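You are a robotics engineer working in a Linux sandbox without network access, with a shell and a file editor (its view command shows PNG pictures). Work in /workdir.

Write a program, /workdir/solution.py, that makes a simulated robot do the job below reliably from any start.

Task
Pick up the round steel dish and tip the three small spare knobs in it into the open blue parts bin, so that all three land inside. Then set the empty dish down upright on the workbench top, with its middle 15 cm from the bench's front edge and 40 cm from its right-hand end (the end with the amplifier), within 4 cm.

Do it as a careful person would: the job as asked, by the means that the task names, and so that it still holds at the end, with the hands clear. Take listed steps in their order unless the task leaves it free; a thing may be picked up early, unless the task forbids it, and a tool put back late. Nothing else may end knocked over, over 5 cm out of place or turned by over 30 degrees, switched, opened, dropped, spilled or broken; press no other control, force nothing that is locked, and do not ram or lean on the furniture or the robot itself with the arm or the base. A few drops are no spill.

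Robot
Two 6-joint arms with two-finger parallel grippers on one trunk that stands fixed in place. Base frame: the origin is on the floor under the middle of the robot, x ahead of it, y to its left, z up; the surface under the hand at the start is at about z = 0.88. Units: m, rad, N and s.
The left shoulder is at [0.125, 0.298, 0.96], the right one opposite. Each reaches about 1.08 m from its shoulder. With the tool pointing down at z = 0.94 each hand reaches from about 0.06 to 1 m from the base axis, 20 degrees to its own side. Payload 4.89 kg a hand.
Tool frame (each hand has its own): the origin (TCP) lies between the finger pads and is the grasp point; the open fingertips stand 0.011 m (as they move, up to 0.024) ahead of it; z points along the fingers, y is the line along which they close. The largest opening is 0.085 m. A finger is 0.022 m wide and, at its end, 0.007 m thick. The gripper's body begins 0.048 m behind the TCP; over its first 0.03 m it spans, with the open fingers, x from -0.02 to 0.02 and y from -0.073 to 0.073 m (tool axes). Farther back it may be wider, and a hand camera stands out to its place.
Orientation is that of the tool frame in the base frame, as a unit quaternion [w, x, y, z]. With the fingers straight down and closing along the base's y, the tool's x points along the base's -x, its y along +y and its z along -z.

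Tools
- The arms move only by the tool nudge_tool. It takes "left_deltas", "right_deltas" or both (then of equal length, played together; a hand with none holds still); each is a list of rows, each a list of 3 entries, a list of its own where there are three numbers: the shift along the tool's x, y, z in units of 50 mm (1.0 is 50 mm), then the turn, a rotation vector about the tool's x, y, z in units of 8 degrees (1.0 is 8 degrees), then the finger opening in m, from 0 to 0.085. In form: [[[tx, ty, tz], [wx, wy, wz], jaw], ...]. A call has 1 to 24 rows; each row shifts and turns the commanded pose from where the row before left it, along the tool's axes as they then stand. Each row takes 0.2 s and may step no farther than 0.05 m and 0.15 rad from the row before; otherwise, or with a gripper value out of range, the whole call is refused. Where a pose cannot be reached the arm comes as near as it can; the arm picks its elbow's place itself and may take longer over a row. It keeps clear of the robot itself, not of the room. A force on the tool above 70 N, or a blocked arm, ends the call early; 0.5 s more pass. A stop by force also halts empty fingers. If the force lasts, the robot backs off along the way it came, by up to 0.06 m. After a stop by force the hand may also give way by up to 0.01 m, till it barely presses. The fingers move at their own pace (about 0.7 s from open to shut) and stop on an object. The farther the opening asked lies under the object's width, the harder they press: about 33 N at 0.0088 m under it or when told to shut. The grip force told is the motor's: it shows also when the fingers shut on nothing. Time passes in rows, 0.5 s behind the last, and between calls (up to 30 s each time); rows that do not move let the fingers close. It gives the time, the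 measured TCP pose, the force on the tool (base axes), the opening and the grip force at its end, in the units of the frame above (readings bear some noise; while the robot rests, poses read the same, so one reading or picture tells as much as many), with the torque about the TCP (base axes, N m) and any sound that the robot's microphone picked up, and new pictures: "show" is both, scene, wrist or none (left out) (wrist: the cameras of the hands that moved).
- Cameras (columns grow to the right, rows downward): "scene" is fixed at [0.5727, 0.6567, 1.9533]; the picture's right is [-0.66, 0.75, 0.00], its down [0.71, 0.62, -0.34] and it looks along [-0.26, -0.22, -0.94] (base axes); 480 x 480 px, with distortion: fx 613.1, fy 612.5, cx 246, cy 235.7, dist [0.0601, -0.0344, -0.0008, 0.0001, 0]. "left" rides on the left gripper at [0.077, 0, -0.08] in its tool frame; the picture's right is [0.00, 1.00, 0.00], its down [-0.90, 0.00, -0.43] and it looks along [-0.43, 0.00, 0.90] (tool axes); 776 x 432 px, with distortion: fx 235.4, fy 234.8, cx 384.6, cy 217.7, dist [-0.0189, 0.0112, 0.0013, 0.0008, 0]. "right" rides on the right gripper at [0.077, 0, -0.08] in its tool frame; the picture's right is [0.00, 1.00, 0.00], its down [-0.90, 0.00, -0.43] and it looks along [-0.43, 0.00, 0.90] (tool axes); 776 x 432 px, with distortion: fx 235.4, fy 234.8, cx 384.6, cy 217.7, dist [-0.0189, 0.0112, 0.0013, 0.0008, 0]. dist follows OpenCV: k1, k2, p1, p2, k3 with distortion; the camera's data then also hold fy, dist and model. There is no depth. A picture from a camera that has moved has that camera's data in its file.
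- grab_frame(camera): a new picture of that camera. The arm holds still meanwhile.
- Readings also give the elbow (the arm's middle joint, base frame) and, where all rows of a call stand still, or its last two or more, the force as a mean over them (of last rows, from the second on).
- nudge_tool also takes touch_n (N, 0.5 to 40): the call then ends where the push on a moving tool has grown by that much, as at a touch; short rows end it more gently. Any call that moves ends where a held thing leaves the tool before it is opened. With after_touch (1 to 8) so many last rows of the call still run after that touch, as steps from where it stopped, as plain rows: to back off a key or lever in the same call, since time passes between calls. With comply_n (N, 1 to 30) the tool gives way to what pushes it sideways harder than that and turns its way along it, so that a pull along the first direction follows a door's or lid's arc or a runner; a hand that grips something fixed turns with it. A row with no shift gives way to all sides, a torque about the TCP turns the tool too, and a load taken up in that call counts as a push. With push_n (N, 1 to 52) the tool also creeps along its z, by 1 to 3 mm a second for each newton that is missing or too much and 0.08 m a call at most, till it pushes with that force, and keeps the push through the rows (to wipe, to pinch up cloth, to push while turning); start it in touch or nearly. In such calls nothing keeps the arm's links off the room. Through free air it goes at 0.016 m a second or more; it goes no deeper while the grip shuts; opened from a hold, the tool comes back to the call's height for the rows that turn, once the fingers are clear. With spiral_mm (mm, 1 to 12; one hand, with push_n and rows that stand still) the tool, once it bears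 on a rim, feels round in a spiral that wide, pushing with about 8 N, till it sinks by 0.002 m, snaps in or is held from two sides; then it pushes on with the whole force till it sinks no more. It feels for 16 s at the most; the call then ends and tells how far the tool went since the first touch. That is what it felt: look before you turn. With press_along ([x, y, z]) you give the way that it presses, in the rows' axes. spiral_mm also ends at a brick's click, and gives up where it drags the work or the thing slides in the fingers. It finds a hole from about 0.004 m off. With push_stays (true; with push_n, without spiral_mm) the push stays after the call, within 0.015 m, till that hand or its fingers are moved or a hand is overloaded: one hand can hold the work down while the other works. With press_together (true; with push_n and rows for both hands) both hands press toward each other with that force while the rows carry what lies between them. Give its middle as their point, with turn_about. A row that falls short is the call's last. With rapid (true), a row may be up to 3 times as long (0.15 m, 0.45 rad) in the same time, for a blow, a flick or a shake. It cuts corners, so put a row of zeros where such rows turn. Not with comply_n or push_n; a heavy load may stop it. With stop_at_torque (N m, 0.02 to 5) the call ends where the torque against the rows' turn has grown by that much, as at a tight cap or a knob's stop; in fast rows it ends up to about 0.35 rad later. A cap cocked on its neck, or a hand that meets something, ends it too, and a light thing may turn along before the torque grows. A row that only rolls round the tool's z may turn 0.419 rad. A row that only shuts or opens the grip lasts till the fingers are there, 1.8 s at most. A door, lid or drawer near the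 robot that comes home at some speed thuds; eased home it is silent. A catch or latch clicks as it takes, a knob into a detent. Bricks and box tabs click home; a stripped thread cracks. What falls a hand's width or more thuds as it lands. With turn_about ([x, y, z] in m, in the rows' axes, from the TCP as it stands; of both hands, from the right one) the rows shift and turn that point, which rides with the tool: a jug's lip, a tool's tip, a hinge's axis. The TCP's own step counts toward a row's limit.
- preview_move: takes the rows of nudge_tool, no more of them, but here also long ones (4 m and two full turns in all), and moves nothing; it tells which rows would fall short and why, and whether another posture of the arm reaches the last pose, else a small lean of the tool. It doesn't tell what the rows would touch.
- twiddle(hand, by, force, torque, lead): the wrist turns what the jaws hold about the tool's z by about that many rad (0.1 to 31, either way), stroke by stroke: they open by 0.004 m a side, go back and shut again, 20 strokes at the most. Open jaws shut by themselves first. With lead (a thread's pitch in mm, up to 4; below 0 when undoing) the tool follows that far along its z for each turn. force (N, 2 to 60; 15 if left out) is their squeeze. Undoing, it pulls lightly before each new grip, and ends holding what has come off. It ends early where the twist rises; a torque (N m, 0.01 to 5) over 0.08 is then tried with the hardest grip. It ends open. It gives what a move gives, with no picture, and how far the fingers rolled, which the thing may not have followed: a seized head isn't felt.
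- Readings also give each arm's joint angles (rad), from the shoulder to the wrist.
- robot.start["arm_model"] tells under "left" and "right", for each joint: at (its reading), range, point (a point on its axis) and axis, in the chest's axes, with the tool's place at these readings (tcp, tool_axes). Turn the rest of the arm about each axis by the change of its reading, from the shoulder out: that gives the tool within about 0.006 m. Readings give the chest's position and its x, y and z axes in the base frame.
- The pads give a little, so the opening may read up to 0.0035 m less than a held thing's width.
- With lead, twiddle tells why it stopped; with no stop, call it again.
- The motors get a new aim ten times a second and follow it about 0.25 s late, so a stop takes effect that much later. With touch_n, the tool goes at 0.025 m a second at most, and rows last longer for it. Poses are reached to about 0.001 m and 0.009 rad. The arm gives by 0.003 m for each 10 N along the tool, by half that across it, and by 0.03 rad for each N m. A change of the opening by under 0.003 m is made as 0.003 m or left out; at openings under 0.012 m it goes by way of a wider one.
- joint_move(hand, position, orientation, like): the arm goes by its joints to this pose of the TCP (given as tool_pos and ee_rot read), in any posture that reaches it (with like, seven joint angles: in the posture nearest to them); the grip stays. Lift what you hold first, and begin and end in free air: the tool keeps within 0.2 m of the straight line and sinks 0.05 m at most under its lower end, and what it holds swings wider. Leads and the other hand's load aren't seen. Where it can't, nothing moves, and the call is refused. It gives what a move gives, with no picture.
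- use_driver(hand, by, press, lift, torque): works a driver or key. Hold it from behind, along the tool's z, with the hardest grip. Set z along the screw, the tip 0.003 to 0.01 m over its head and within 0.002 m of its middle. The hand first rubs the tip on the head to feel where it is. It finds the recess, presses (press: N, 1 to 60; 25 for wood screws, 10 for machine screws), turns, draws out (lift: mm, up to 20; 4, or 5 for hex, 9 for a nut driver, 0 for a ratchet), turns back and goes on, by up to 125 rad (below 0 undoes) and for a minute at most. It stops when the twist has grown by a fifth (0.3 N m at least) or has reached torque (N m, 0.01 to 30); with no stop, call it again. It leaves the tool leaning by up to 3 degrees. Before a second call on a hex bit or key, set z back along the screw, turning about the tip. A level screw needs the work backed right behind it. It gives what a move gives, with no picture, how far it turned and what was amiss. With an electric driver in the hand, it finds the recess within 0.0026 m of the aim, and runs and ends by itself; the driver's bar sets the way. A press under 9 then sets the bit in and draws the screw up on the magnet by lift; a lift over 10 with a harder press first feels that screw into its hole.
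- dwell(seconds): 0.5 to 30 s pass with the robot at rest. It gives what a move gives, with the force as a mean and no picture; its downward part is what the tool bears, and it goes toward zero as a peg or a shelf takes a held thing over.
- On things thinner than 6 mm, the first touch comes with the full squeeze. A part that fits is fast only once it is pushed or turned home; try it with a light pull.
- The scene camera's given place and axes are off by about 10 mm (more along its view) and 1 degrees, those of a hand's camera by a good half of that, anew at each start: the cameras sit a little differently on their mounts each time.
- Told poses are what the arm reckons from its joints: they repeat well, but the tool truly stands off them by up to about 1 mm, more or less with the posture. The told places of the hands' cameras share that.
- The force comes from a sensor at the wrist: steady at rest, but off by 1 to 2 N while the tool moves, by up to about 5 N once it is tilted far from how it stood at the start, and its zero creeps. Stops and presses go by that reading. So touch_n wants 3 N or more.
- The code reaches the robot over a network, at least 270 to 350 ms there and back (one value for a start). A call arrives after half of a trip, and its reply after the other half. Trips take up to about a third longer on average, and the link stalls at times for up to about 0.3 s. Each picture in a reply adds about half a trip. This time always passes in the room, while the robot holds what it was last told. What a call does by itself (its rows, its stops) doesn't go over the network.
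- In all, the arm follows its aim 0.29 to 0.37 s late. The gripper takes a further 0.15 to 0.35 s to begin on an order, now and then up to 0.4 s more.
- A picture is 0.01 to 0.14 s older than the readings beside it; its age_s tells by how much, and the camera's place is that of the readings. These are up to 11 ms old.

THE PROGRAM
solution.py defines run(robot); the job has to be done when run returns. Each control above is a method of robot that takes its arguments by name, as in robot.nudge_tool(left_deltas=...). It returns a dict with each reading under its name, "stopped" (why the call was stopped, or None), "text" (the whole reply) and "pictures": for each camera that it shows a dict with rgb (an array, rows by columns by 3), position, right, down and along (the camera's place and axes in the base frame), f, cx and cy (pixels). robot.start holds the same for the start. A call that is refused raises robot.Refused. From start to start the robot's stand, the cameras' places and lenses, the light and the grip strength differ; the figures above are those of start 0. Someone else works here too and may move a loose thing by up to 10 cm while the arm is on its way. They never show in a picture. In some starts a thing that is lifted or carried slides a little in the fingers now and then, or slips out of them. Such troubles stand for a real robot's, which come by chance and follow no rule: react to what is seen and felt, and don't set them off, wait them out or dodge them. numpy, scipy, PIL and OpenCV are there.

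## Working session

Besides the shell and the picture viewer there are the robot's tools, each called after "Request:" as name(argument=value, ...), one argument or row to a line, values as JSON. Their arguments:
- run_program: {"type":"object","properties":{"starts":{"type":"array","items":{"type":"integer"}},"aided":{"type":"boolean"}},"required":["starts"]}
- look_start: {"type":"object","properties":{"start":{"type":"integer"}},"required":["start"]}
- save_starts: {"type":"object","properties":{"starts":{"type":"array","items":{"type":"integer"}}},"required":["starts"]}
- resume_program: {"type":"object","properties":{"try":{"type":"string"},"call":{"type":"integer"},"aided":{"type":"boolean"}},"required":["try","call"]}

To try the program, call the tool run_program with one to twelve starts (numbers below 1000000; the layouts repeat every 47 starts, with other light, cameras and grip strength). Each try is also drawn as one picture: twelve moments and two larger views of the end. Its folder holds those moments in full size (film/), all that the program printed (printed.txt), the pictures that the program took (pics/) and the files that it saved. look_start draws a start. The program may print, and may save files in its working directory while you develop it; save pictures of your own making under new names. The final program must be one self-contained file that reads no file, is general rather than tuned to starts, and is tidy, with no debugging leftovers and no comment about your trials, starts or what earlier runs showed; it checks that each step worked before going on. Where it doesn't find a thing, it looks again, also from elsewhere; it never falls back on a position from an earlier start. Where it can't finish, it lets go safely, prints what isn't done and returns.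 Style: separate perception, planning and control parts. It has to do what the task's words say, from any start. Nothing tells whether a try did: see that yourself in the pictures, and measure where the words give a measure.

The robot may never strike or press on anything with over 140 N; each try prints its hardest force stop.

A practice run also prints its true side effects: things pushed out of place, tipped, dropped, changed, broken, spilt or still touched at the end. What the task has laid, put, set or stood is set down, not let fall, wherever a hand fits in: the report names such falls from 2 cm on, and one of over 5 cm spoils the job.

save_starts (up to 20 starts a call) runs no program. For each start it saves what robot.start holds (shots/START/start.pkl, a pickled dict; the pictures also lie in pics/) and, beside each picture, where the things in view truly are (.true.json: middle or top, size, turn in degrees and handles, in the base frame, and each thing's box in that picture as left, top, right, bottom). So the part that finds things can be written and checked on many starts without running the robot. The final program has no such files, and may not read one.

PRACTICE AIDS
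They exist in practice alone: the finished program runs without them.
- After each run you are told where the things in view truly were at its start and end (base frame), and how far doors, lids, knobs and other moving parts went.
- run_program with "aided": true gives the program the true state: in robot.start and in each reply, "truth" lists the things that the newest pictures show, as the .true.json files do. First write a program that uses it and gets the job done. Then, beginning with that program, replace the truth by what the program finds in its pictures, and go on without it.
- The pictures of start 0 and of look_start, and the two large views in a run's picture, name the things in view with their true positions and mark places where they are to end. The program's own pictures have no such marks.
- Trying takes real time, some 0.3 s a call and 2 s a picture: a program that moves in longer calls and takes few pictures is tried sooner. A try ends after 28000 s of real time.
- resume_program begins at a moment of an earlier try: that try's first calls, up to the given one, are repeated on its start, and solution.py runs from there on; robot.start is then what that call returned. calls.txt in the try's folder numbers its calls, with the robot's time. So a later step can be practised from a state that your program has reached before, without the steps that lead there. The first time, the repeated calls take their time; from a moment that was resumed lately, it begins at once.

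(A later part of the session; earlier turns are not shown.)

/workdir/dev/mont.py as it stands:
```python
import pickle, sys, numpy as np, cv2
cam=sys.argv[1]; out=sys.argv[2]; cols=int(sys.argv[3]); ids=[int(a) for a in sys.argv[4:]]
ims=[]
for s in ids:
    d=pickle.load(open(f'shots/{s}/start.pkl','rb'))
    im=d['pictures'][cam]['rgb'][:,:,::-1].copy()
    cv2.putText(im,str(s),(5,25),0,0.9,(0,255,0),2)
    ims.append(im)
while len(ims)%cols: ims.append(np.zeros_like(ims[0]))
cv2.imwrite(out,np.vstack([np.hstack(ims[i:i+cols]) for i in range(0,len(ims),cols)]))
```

View /workdir/dev/m_scene.png

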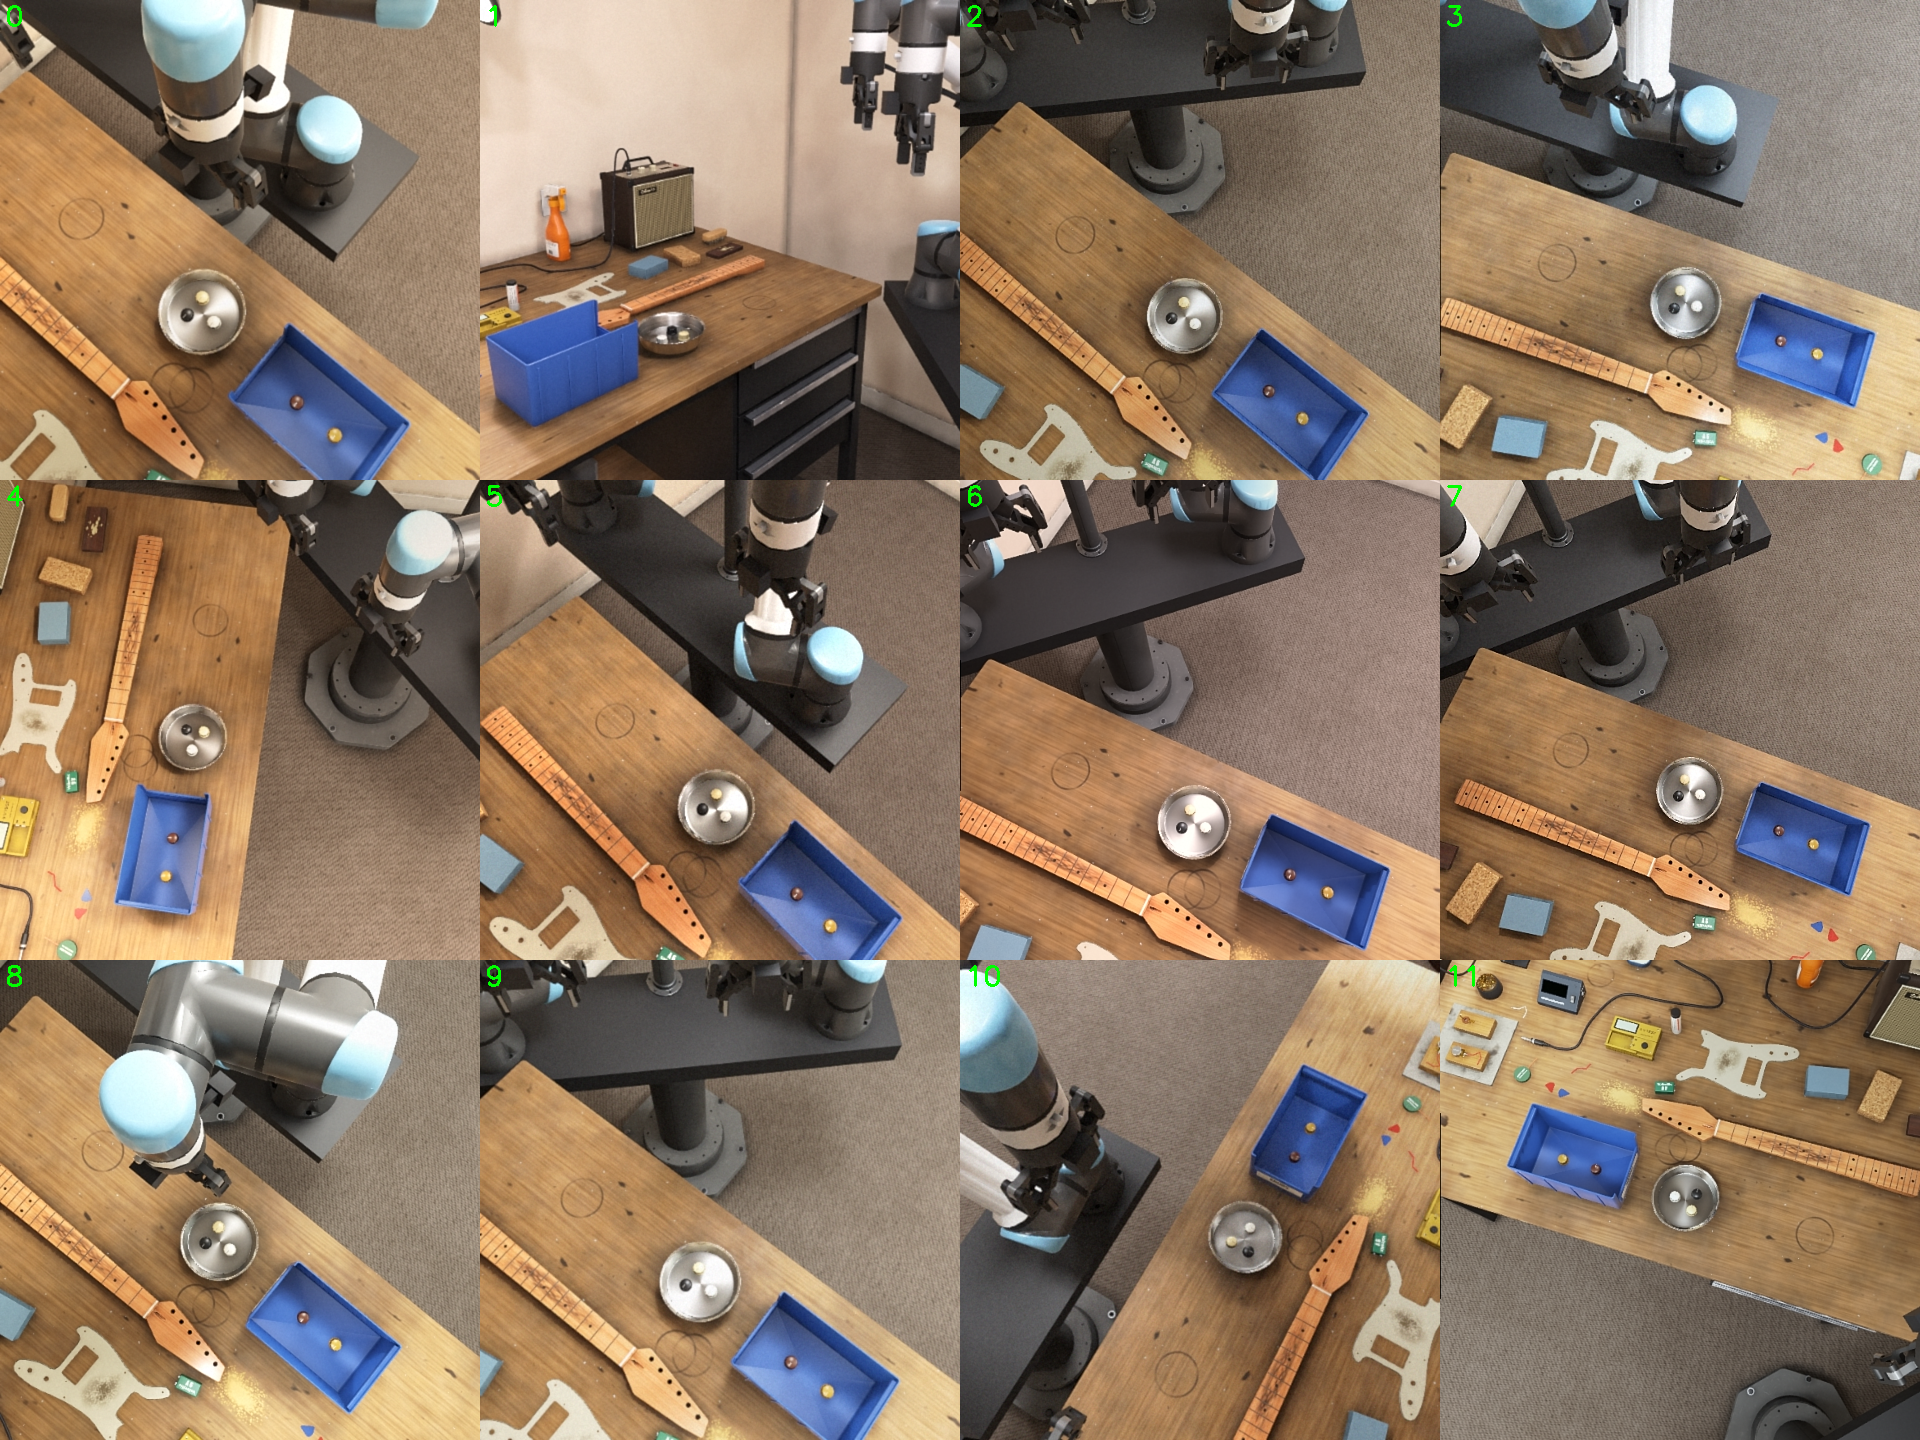

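View /workdir/dev/m_left.png

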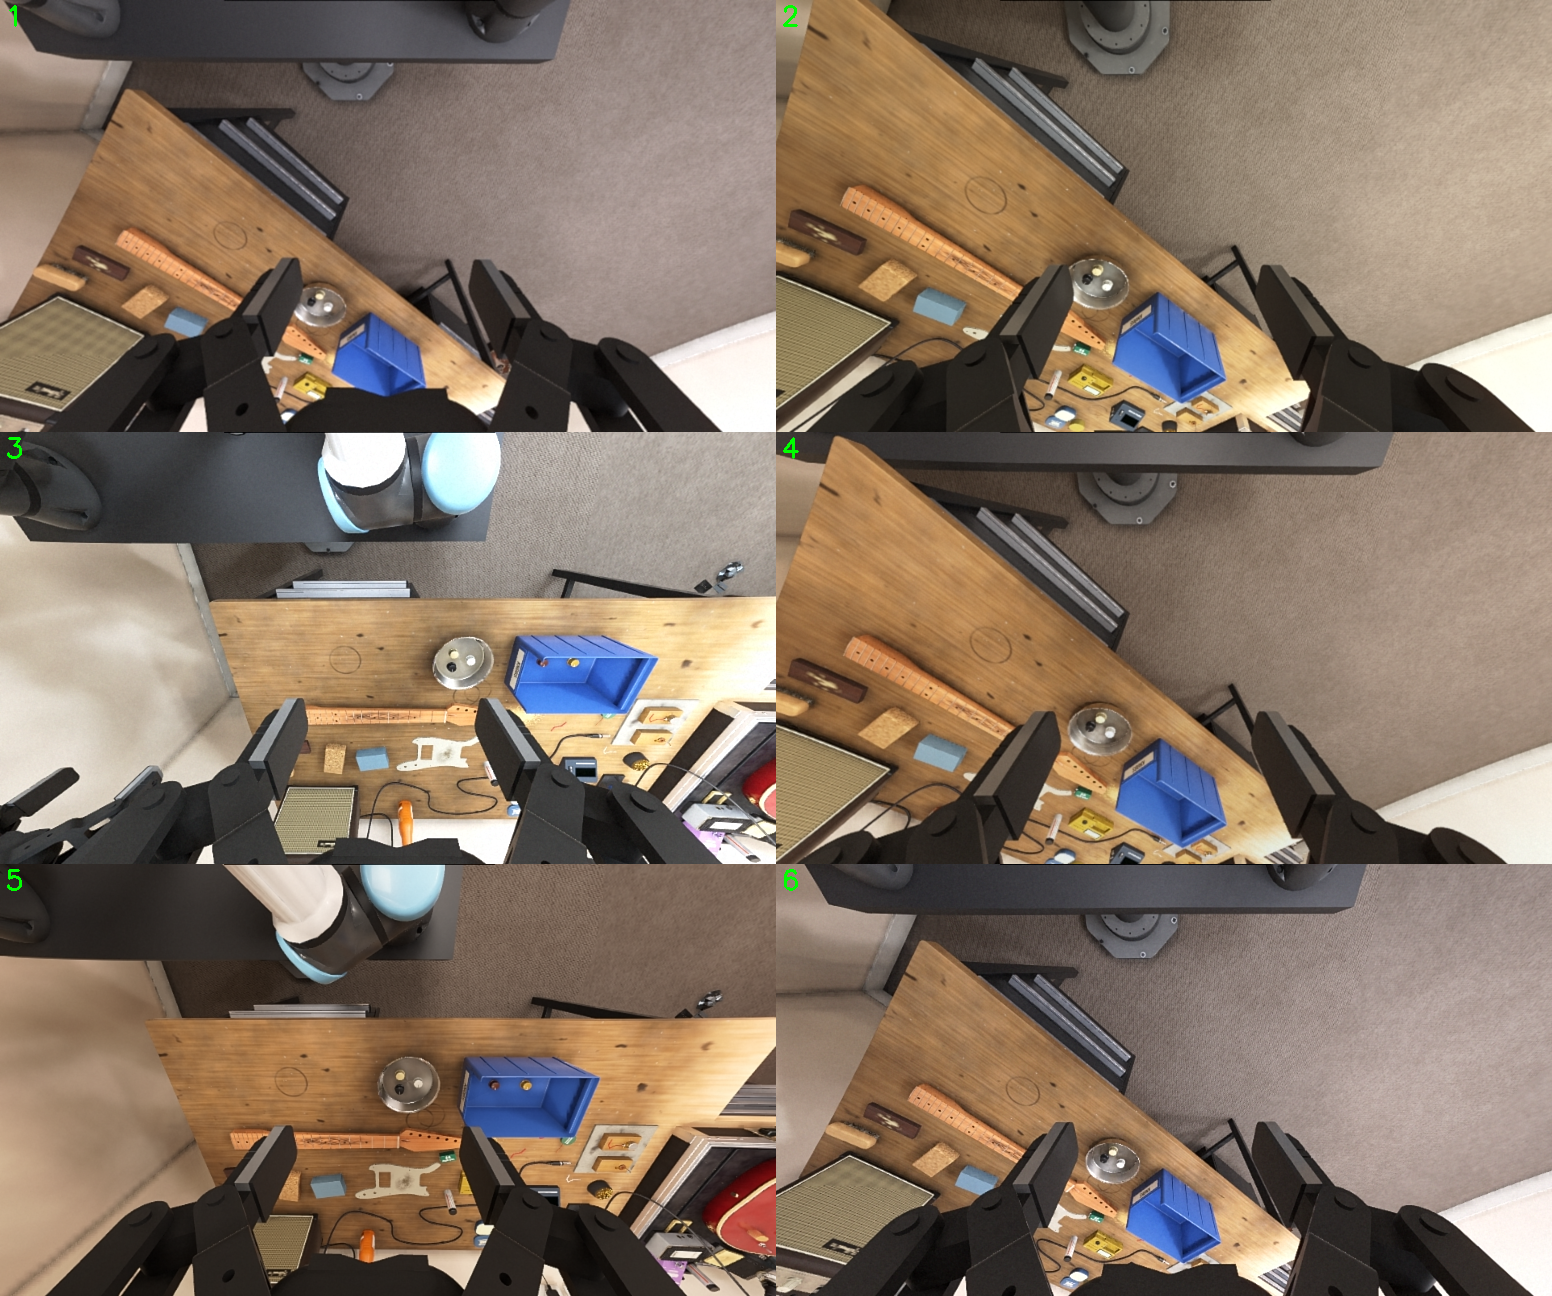

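View /workdir/dev/m_right.png

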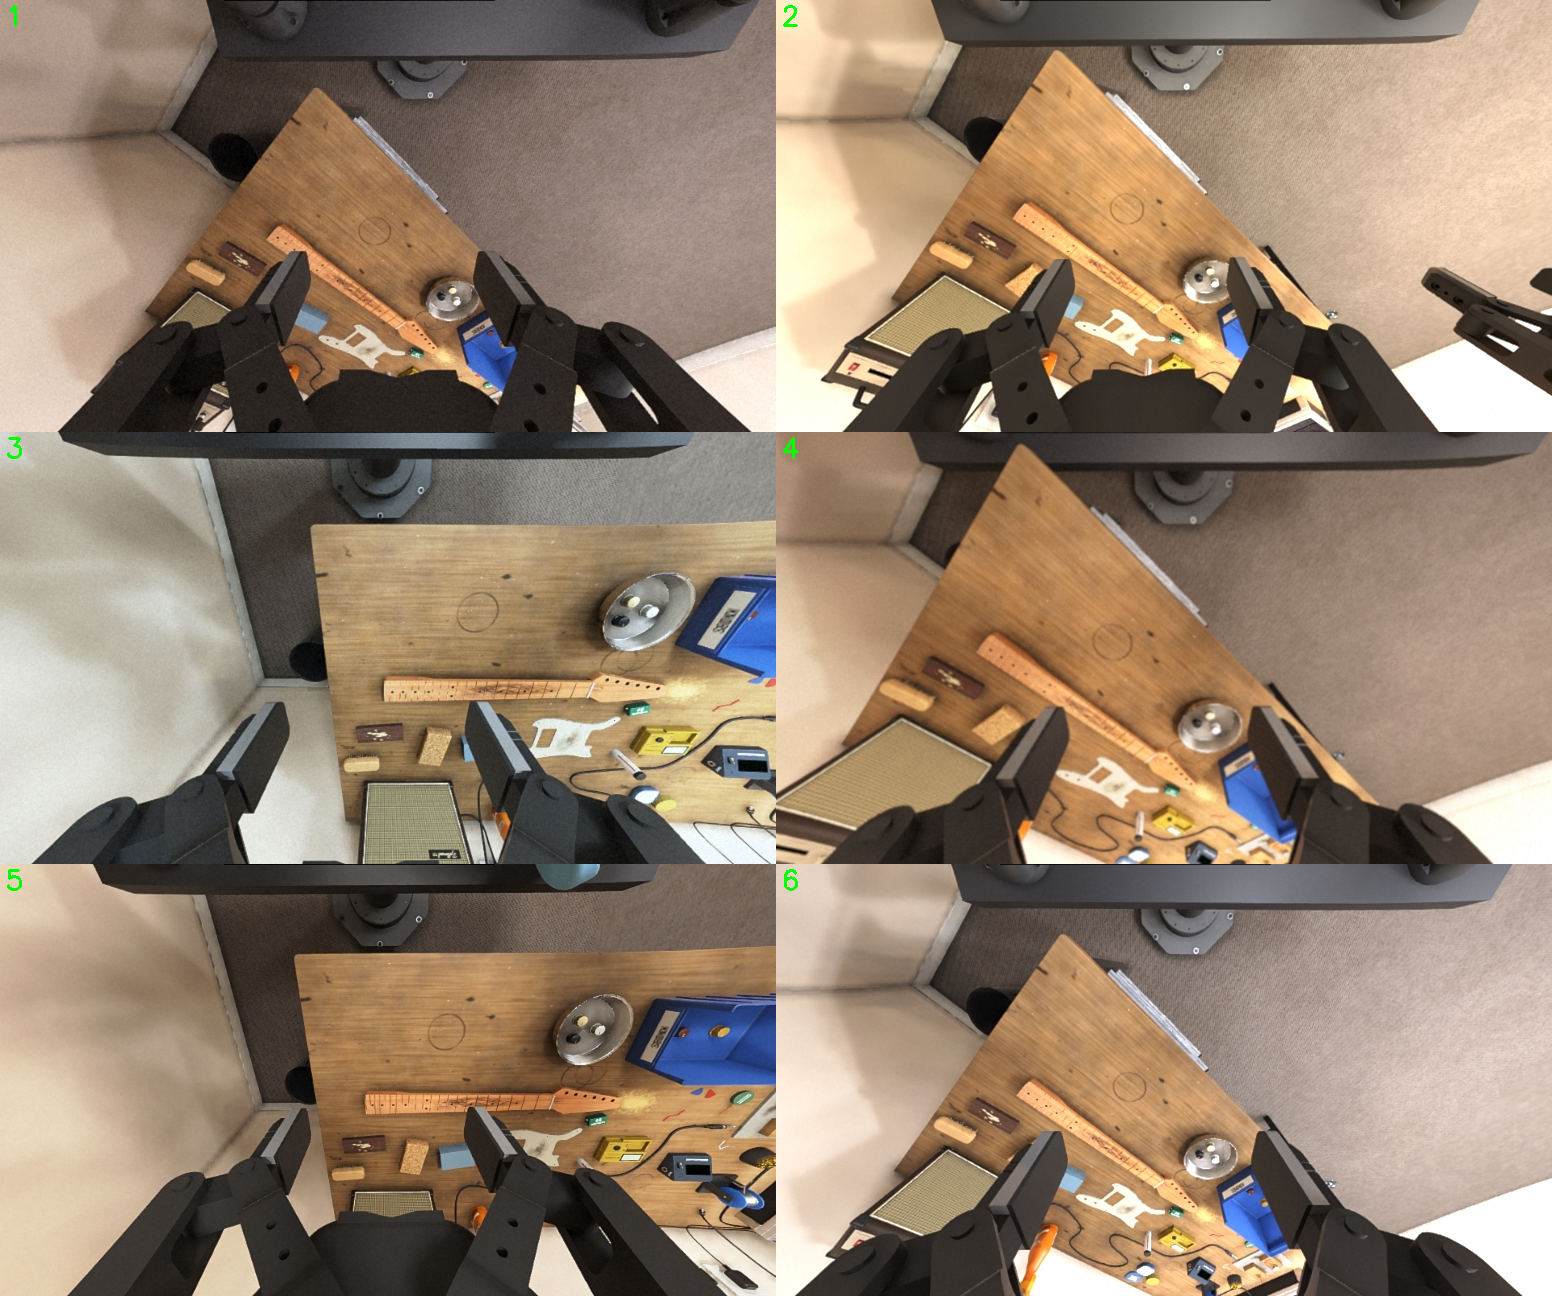

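```bash
cd /workdir; python3 dev/mont.py scene dev/m_scene2.png 6 12 13 14 15 16 17 18 19 20 21 22 23 24 25 26 27 28 29; python3 - <<'E'
import pickle, cv2, numpy as np
d=pickle.load(open('shots/1/start.pkl','rb'))
im=d['pictures']['scene']['rgb'][270:440,0:260,::-1]
a=cv2.resize(im,None,fx=5,fy=5,interpolation=cv2.INTER_CUBIC)
cv2.imwrite('dev/z.png',a)
print({k:v for k,v in d['pictures']['scene'].items() if k!='rgb'})
E
```

```text
{'position': array([0.6641, 1.2654, 1.554 ]), 'right': array([-1.e+00,  2.e-04,  0.e+00]), 'down': array([ 1.000e-04,  3.232e-01, -9.463e-01]), 'along': array([-2.000e-04, -9.463e-01, -3.232e-01]), 'f': 643.0, 'cx': 246.0, 'cy': 235.7, 'fy': 642.4, 'dist': array([ 0.0601, -0.0344, -0.0008,  0.0001,  0.    ]), 'model': 'radial', 'age_s': 0.025}
```

View /workdir/dev/z.png

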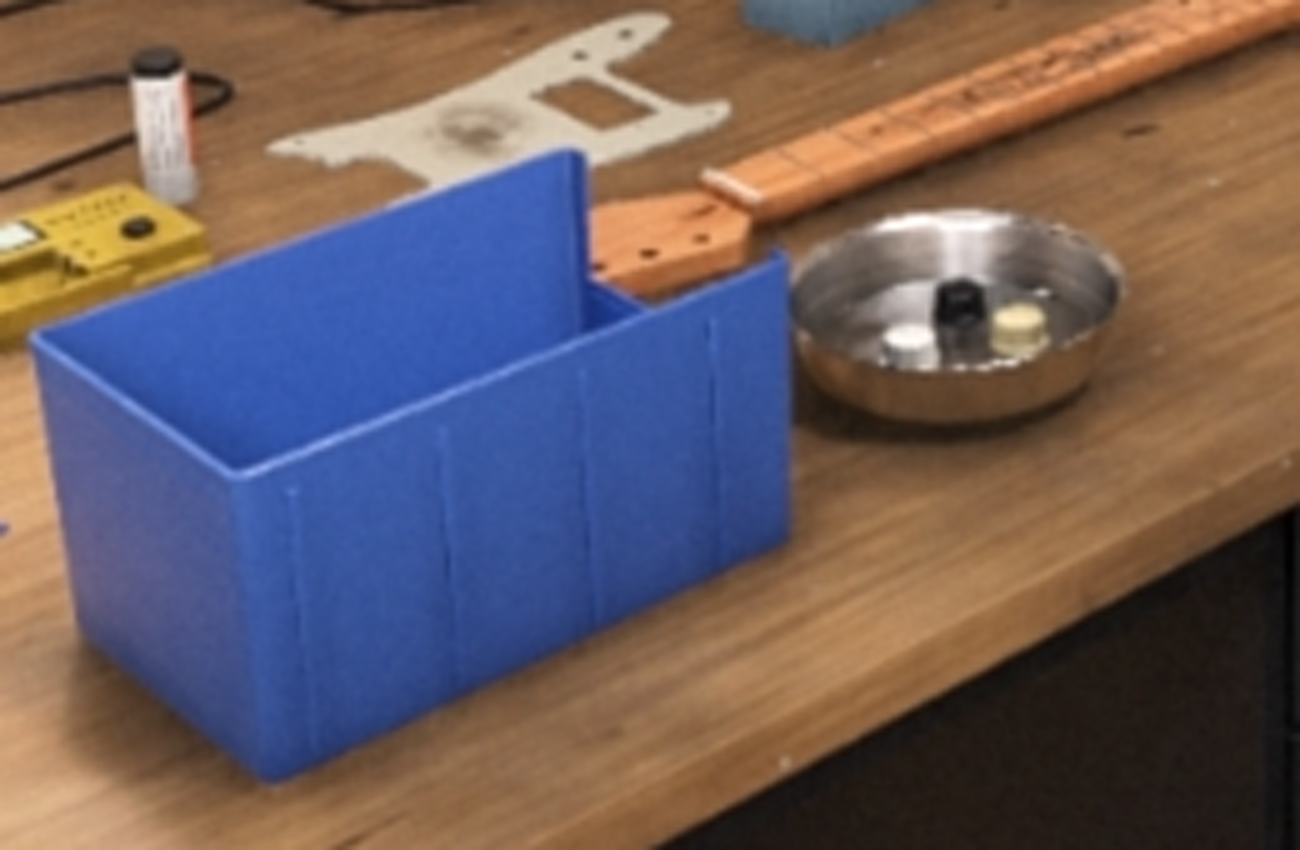

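View /workdir/dev/m_scene2.png

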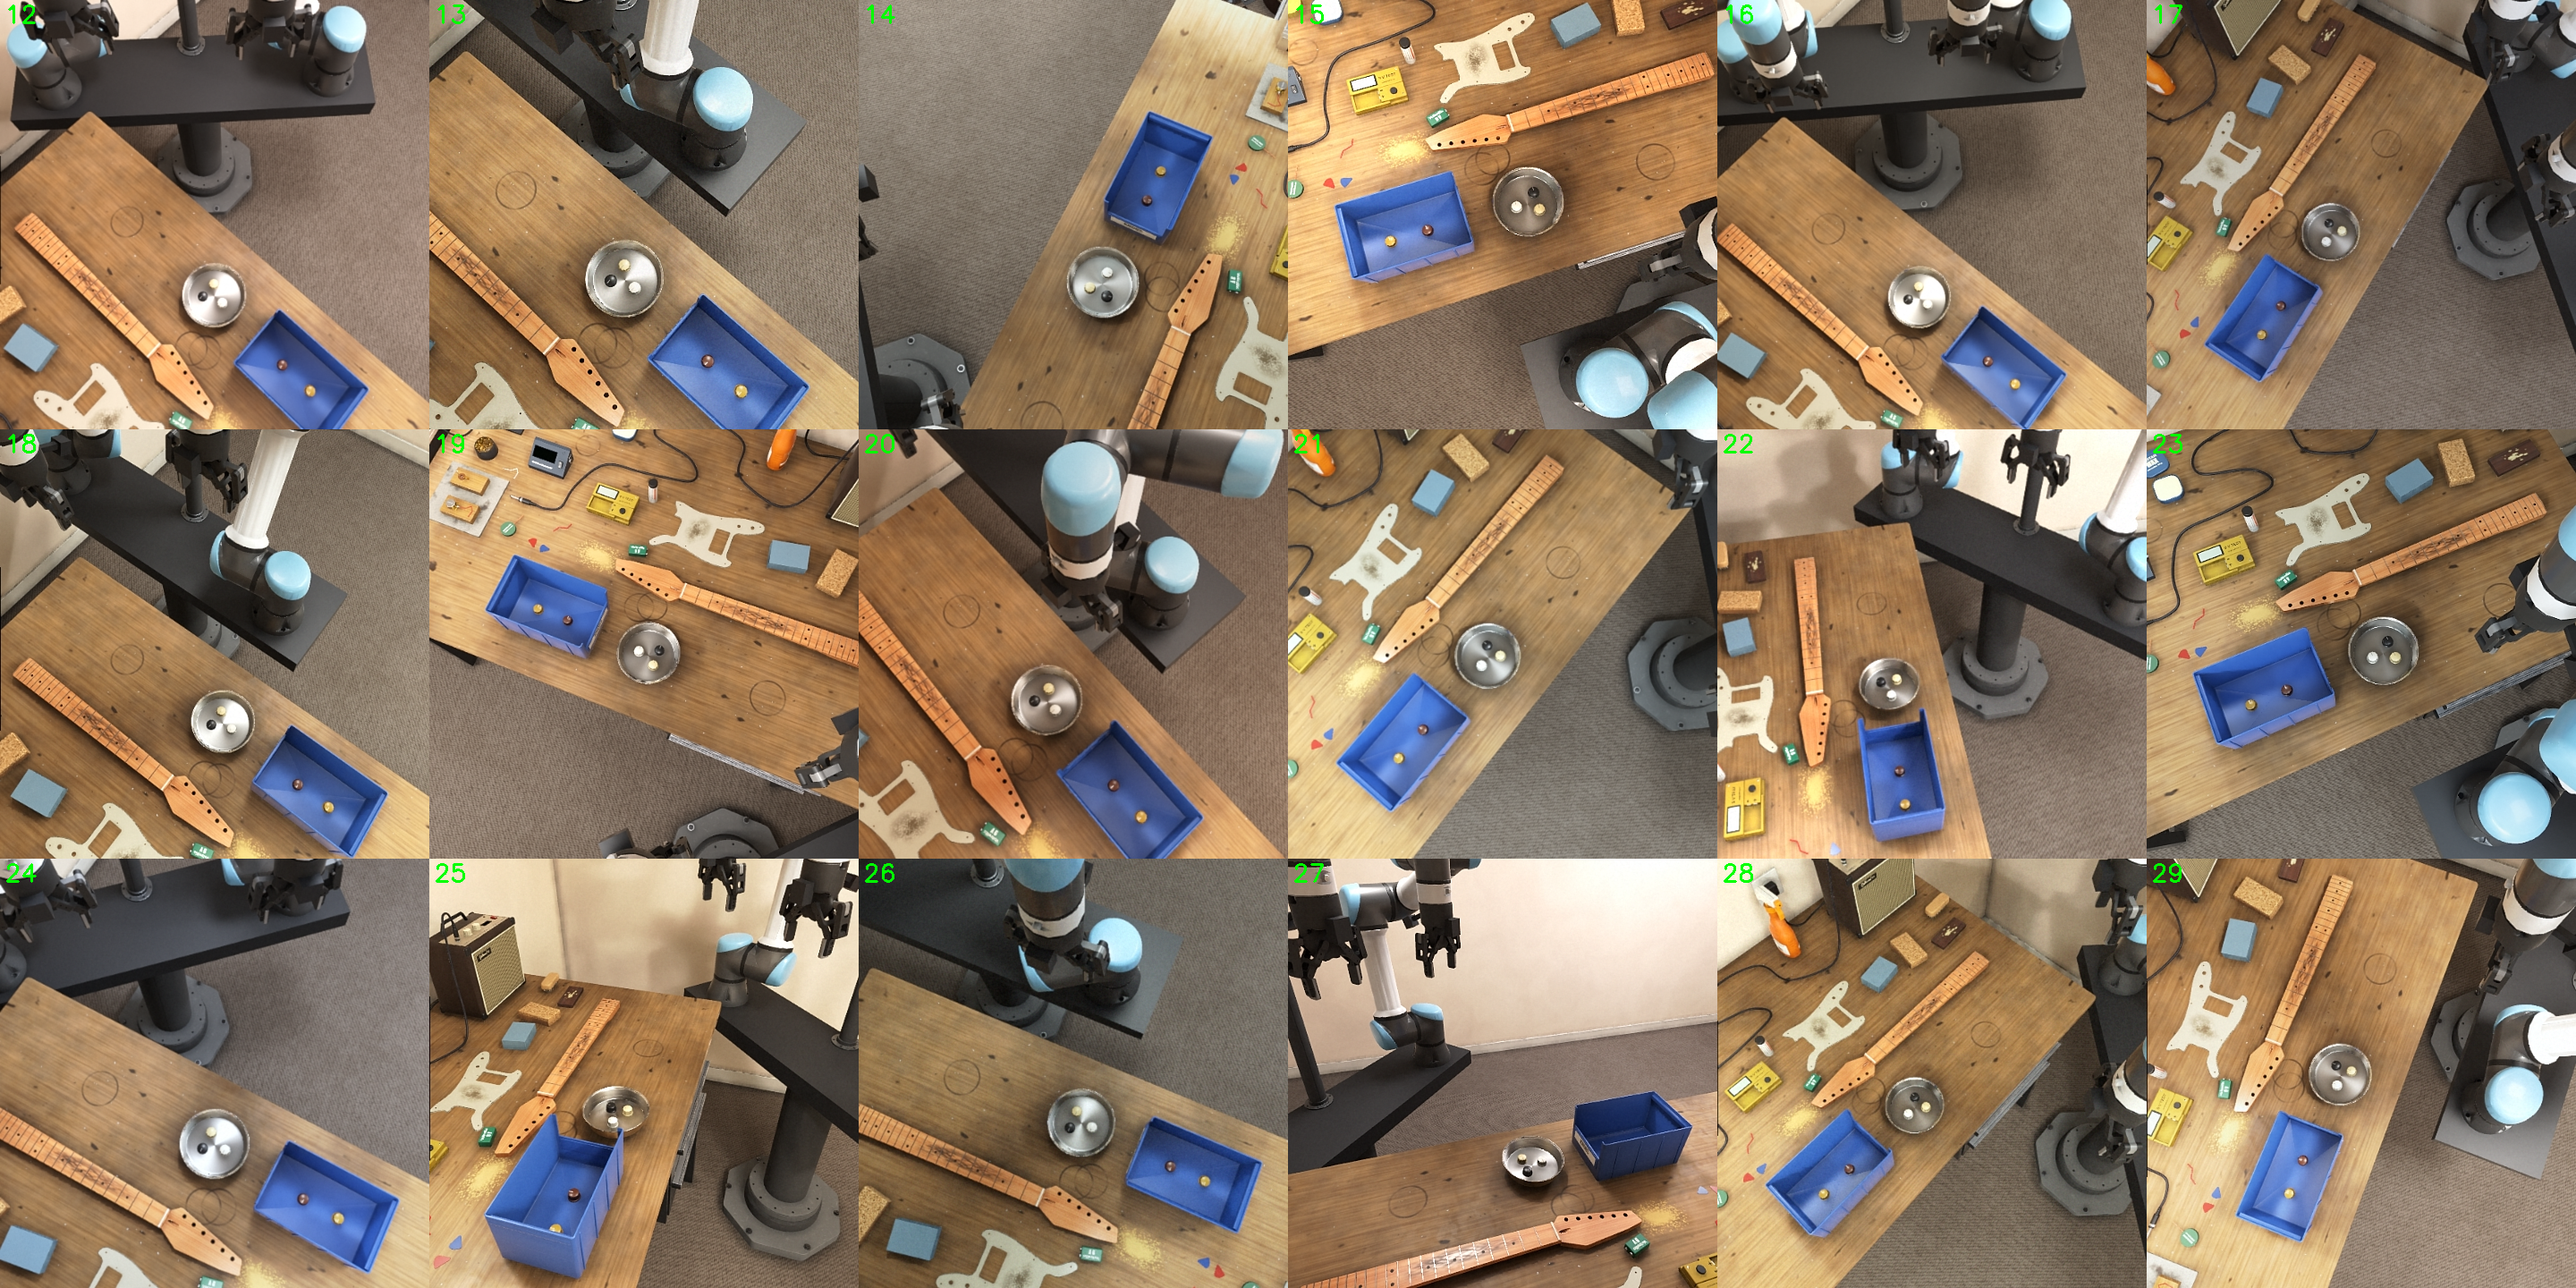

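```bash
cd /workdir; cat > dev/base.py <<'E'
import numpy as np, cv2, pickle
from scipy.spatial.transform import Rotation as Rot
np.set_printoptions(precision=4, suppress=True, linewidth=160)
def rotv(v): return Rot.from_rotvec(v).as_matrix()
def logr(R): return Rot.from_matrix(R).as_rotvec()
def pose_of(r, hand):
    w,x,y,z=r[hand+'_ee_rot']; T=np.eye(4); T[:3,:3]=Rot.from_quat([x,y,z,w]).as_matrix(); T[:3,3]=r[hand+'_tool_pos']; return T
def mk(R,p):
    T=np.eye(4); T[:3,:3]=R; T[:3,3]=p; return T
DOWN=np.diag([-1.,1,-1])
def interp(A,B,ds=0.04,da=0.12):
    d=B[:3,3]-A[:3,3]; w=logr(A[:3,:3].T@B[:3,:3])
    n=max(1,int(np.ceil(max(np.linalg.norm(d)/ds,np.linalg.norm(w)/da))))
    return [mk(A[:3,:3]@rotv(w*k/n),A[:3,3]+d*k/n) for k in range(1,n+1)]
def rows(A,path,jaw):
    out=[]
    for B in path:
        out.append([list(map(float,A[:3,:3].T@(B[:3,3]-A[:3,3])/0.05)),list(map(float,logr(A[:3,:3].T@B[:3,:3])/np.radians(8))),float(jaw)]); A=B
    return out
class Arm:
    def __init__(s,robot,hand): s.r=robot; s.h=hand; s.last=robot.start; s.jaw=0.085; s.n=0
    def pose(s): return pose_of(s.last,s.h)
    def follow(s,path,**kw):
        for i in range(0,len(path),24):
            s.last=s.r.nudge_tool(**{s.h+'_deltas':rows(s.pose(),path[i:i+24],s.jaw)},**kw)
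        P=s.pose(); l=s.last; h=s.h
        print('t',l['time_s'],'pos',P[:3,3],'err',P[:3,3]-path[-1][:3,3],np.degrees(logr(P[:3,:3].T@path[-1][:3,:3])).round(2),'F',l[h+'_force'],'T',l[h+'_wrist_torque'],'open',l[h+'_opening'],l[h+'_grip_force'],l['stopped'])
        return s.last
    def goto(s,B,ds=0.04,da=0.12,**kw): return s.follow(interp(s.pose(),B,ds,da),**kw)
    def grip(s,jaw):
        s.jaw=jaw; return s.follow([s.pose()])
    def snap(s,name,cam=None):
        r=s.r.grab_frame(camera=cam or s.h); pickle.dump(r,open(f'{s.n:02d}_{name}.pkl','wb')); s.n+=1
        print(name,[(t['name'][:5],t.get('centre'),t.get('tilt')) for t in r.get('truth',[]) if 'centre' in t]); return r
E
cat dev/base.py > solution.py; cat >> solution.py <<'E'
def run(robot):
    T={t['name']:t for t in robot.start['truth']}
    c=np.array(T['steel parts dish']['centre']); b=np.array(T['knob bin']['centre'])
    a=Arm(robot,'left')
    # camera straight down over the dish
    Rv=DOWN@rotv([0,np.radians(25.5),0])
    def view(R,campos): return mk(R,np.array(campos)-R@np.array([0.077,0,-0.08]))
    a.goto(view(Rv,[c[0],c[1],1.25])); print(a.last['text']); a.snap('top')
    a.goto(view(DOWN,[c[0]-0.03,c[1],1.13])); a.snap('close')
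    a.goto(view(DOWN,[c[0]-0.02,c[1]-0.06,1.07])); a.snap('closer')
    Rz=rotv([0,0,np.radians(90)])@DOWN
    a.goto(view(Rz,[c[0],c[1]-0.2,1.10])); a.snap('side')
    a.goto(view(Rz,[c[0],c[1]-0.2,1.0])); a.snap('side2')
    a.goto(view(Rz,[c[0],c[1]-0.2,1.15]))
    # grasp on the front side
    r=np.array([-1.,0,0]); lean=np.radians(15)
    z=-(np.cos(lean)*np.array([0,0,1.])+np.sin(lean)*r); x=np.array([0,-1.,0]); y=np.cross(z,x)
    R=np.column_stack([x,y,z]); p=np.array([c[0],c[1],0.922])+r*0.072+z*0.002
    a.jaw=0.035
    a.goto(mk(R,p-z*0.08)); a.snap('pre')
    a.goto(mk(R,p),touch_n=6); a.snap('at')
    a.grip(0.0); print(a.last['text']); a.snap('shut'); a.snap('shut','right')
    P=a.pose(); P[2,3]+=0.03; a.goto(P,ds=0.01); a.snap('lift'); print(robot.dwell(seconds=1)['text'])
    P=a.pose(); P[2,3]+=0.1; a.goto(P,ds=0.02); a.snap('lift2');a.snap('lift2','scene'); print(robot.dwell(seconds=2)['text']); a.snap('lift3')
    P=a.pose(); P[2,3]-=0.11; a.goto(P,ds=0.02); P[2,3]-=0.03; a.goto(P,ds=0.005,touch_n=4); a.snap('down')
    a.grip(0.035); P=a.pose(); P[:3,3]-=z*0.08; a.goto(P); a.snap('end')
E
```

```text
(no output)
```

Request:
run_program(
  starts=[0],
  aided=true,
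)

```text
start 0: the program ran to its end; ended at 45 s after 32 calls; force stops 0; side effects: none; picture: runs/003_start0/film.png
truly, at the start (base frame, m): steel parts dish middle [0.44, 0.45, 0.901], turned -90.0 degrees; knob bin middle [0.45, 0.7, 0.942], turned 0.0 degrees; white spare knob middle [0.44, 0.475, 0.901], turned -90.0 degrees; black spare knob middle [0.46, 0.43, 0.901], turned -90.0 degrees; cream spare knob middle [0.42, 0.43, 0.901], turned -90.0 degrees; workbench top top [0.735, 0.56, 0.88], turned -90.0 degrees
truly, at the end (base frame, m): steel parts dish middle [0.404, 0.445, 0.901], turned -87.0 degrees; knob bin middle [0.45, 0.7, 0.942], turned 0.0 degrees; white spare knob middle [0.444, 0.463, 0.901], turned -63.0 degrees; black spare knob middle [0.451, 0.438, 0.901], turned -74.0 degrees; cream spare knob middle [0.423, 0.434, 0.901], turned -85.0 degrees; workbench top top [0.735, 0.56, 0.88], turned -90.0 degrees; brown spare knob middle [0.45, 0.67, 0.891], turned -90.0 degrees; gold spare knob middle [0.45, 0.75, 0.891], turned -90.0 degrees; spare guitar neck middle [0.628, 0.291, 0.89], turned -90.0 degrees; green nine-volt battery middle [0.691, 0.578, 0.888], turned -75.0 degrees
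truly, parts that move: battery test key slides from 0 (shut) to 2 (open) mm: -0 at the start, -0 to -0 on the way, -0 at the end
, 0.701, -0.7, 0.092]
left_force: [0.3, -0.1, -1.1]
left_mean force: [0.37, -0.08, -0.83]
left_wrist_torque: [0.03, -0.01, 0.03]
left_opening: 0.0
left_grip_force: 23.7
left_joint angles: [-0.695, -0.724, 0.0, 2.37, 1.854, 1.407, 0.895]
left_elbow: [-0.1521, 0.2352, 1.2779]
right_tool_pos: [0.3826, 0.066, 1.2657]
right_ee_rot: [0.0, 0.0, 1.0, 0.0]
right_force: [-0.2, 0.1, 0.2]
right_mean force: [-0.36, 0.26, 0.32]
right_wrist_torque: [-0.02, -0.04, -0.04]
right_opening: 0.0853
right_grip_force: 0.1
right_joint angles: [0.752, 0.236, 0.0, 0.984, 1.22, 1.571, 0.754]
right_elbow: [0.1281, -0.3469, 1.3731]
chest position: [-0.0001, -0.0, 0.96]
chest axes: [[1.0, 0.0, 0.0], [0.0, 1.0, 0.0], [0.0, 0.0, 1.0]]
lift3 [('steel', [0.417, 0.445, 0.901], 0), ('knob ', [0.45, 0.7, 0.942], 0), ('white', [0.457, 0.463, 0.901], 0), ('black', [0.464, 0.438, 0.901], 0), ('cream', [0.436, 0.434, 0.901], 0), ('brown', [0.45, 0.67, 0.891], 0), ('gold ', [0.45, 0.75, 0.891], 0), ('spare', [0.628, 0.291, 0.89], 0), ('green', [0.691, 0.578, 0.888], 0)]
t 38.5 pos [0.3679 0.45   0.9255] err [-0.0001 -0.0005 -0.0001] [ 0.08 -0.08  0.01] F [0.5, -0.1, -0.4] T [0.02, 0.05, 0.04] open 0.0 24.1 None
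t 40.2 pos [0.3682 0.4505 0.9181] err [0.0002 0.     0.0225] [ 0.08 -0.08  0.01] F [0.5, 0.5, 0.1] T [-0.03, 0.03, 0.05] open 0.0 23.6 stopped in row 4 (left hand): the force on the tool changed by as much as was asked; the commanded pose now lies on the row's line, as far along as the tool got
down [('steel', [0.417, 0.445, 0.901], 0), ('knob ', [0.45, 0.7, 0.942], 0), ('white', [0.457, 0.463, 0.901], 0), ('black', [0.464, 0.438, 0.901], 0), ('cream', [0.436, 0.434, 0.901], 0), ('brown', [0.45, 0.67, 0.891], 0), ('gold ', [0.45, 0.75, 0.891], 0), ('spare', [0.628, 0.291, 0.89], 0), ('green', [0.691, 0.578, 0.888], 0), ('blue ', [0.61, 0.809, 0.881], 0), ('white', [0.802, 0.43, 0.881], 0)]
t 42.4 pos [0.3686 0.4504 0.9201] err [ 0.0004 -0.0001  0.002 ] [0. 0. 0.] F [1.2, 0.0, 4.8] T [-0.02, 0.11, 0.03] open 0.0353 0.0 None
t 44.0 pos [0.3476 0.45   0.9954] err [-0.0003 -0.0004 -0.002 ] [-0.08  0.08 -0.01] F [0.2, -0.2, -1.0] T [0.05, -0.01, 0.04] open 0.0349 0.0 None
end [('steel', [0.404, 0.445, 0.901], 0), ('knob ', [0.45, 0.7, 0.942], 0), ('white', [0.444, 0.463, 0.901], 0), ('black', [0.451, 0.438, 0.901], 0), ('cream', [0.423, 0.434, 0.901], 0), ('brown', [0.45, 0.67, 0.891], 0), ('gold ', [0.45, 0.75, 0.891], 0), ('spare', [0.628, 0.291, 0.89], 0), ('green', [0.691, 0.578, 0.888], 0)]
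```

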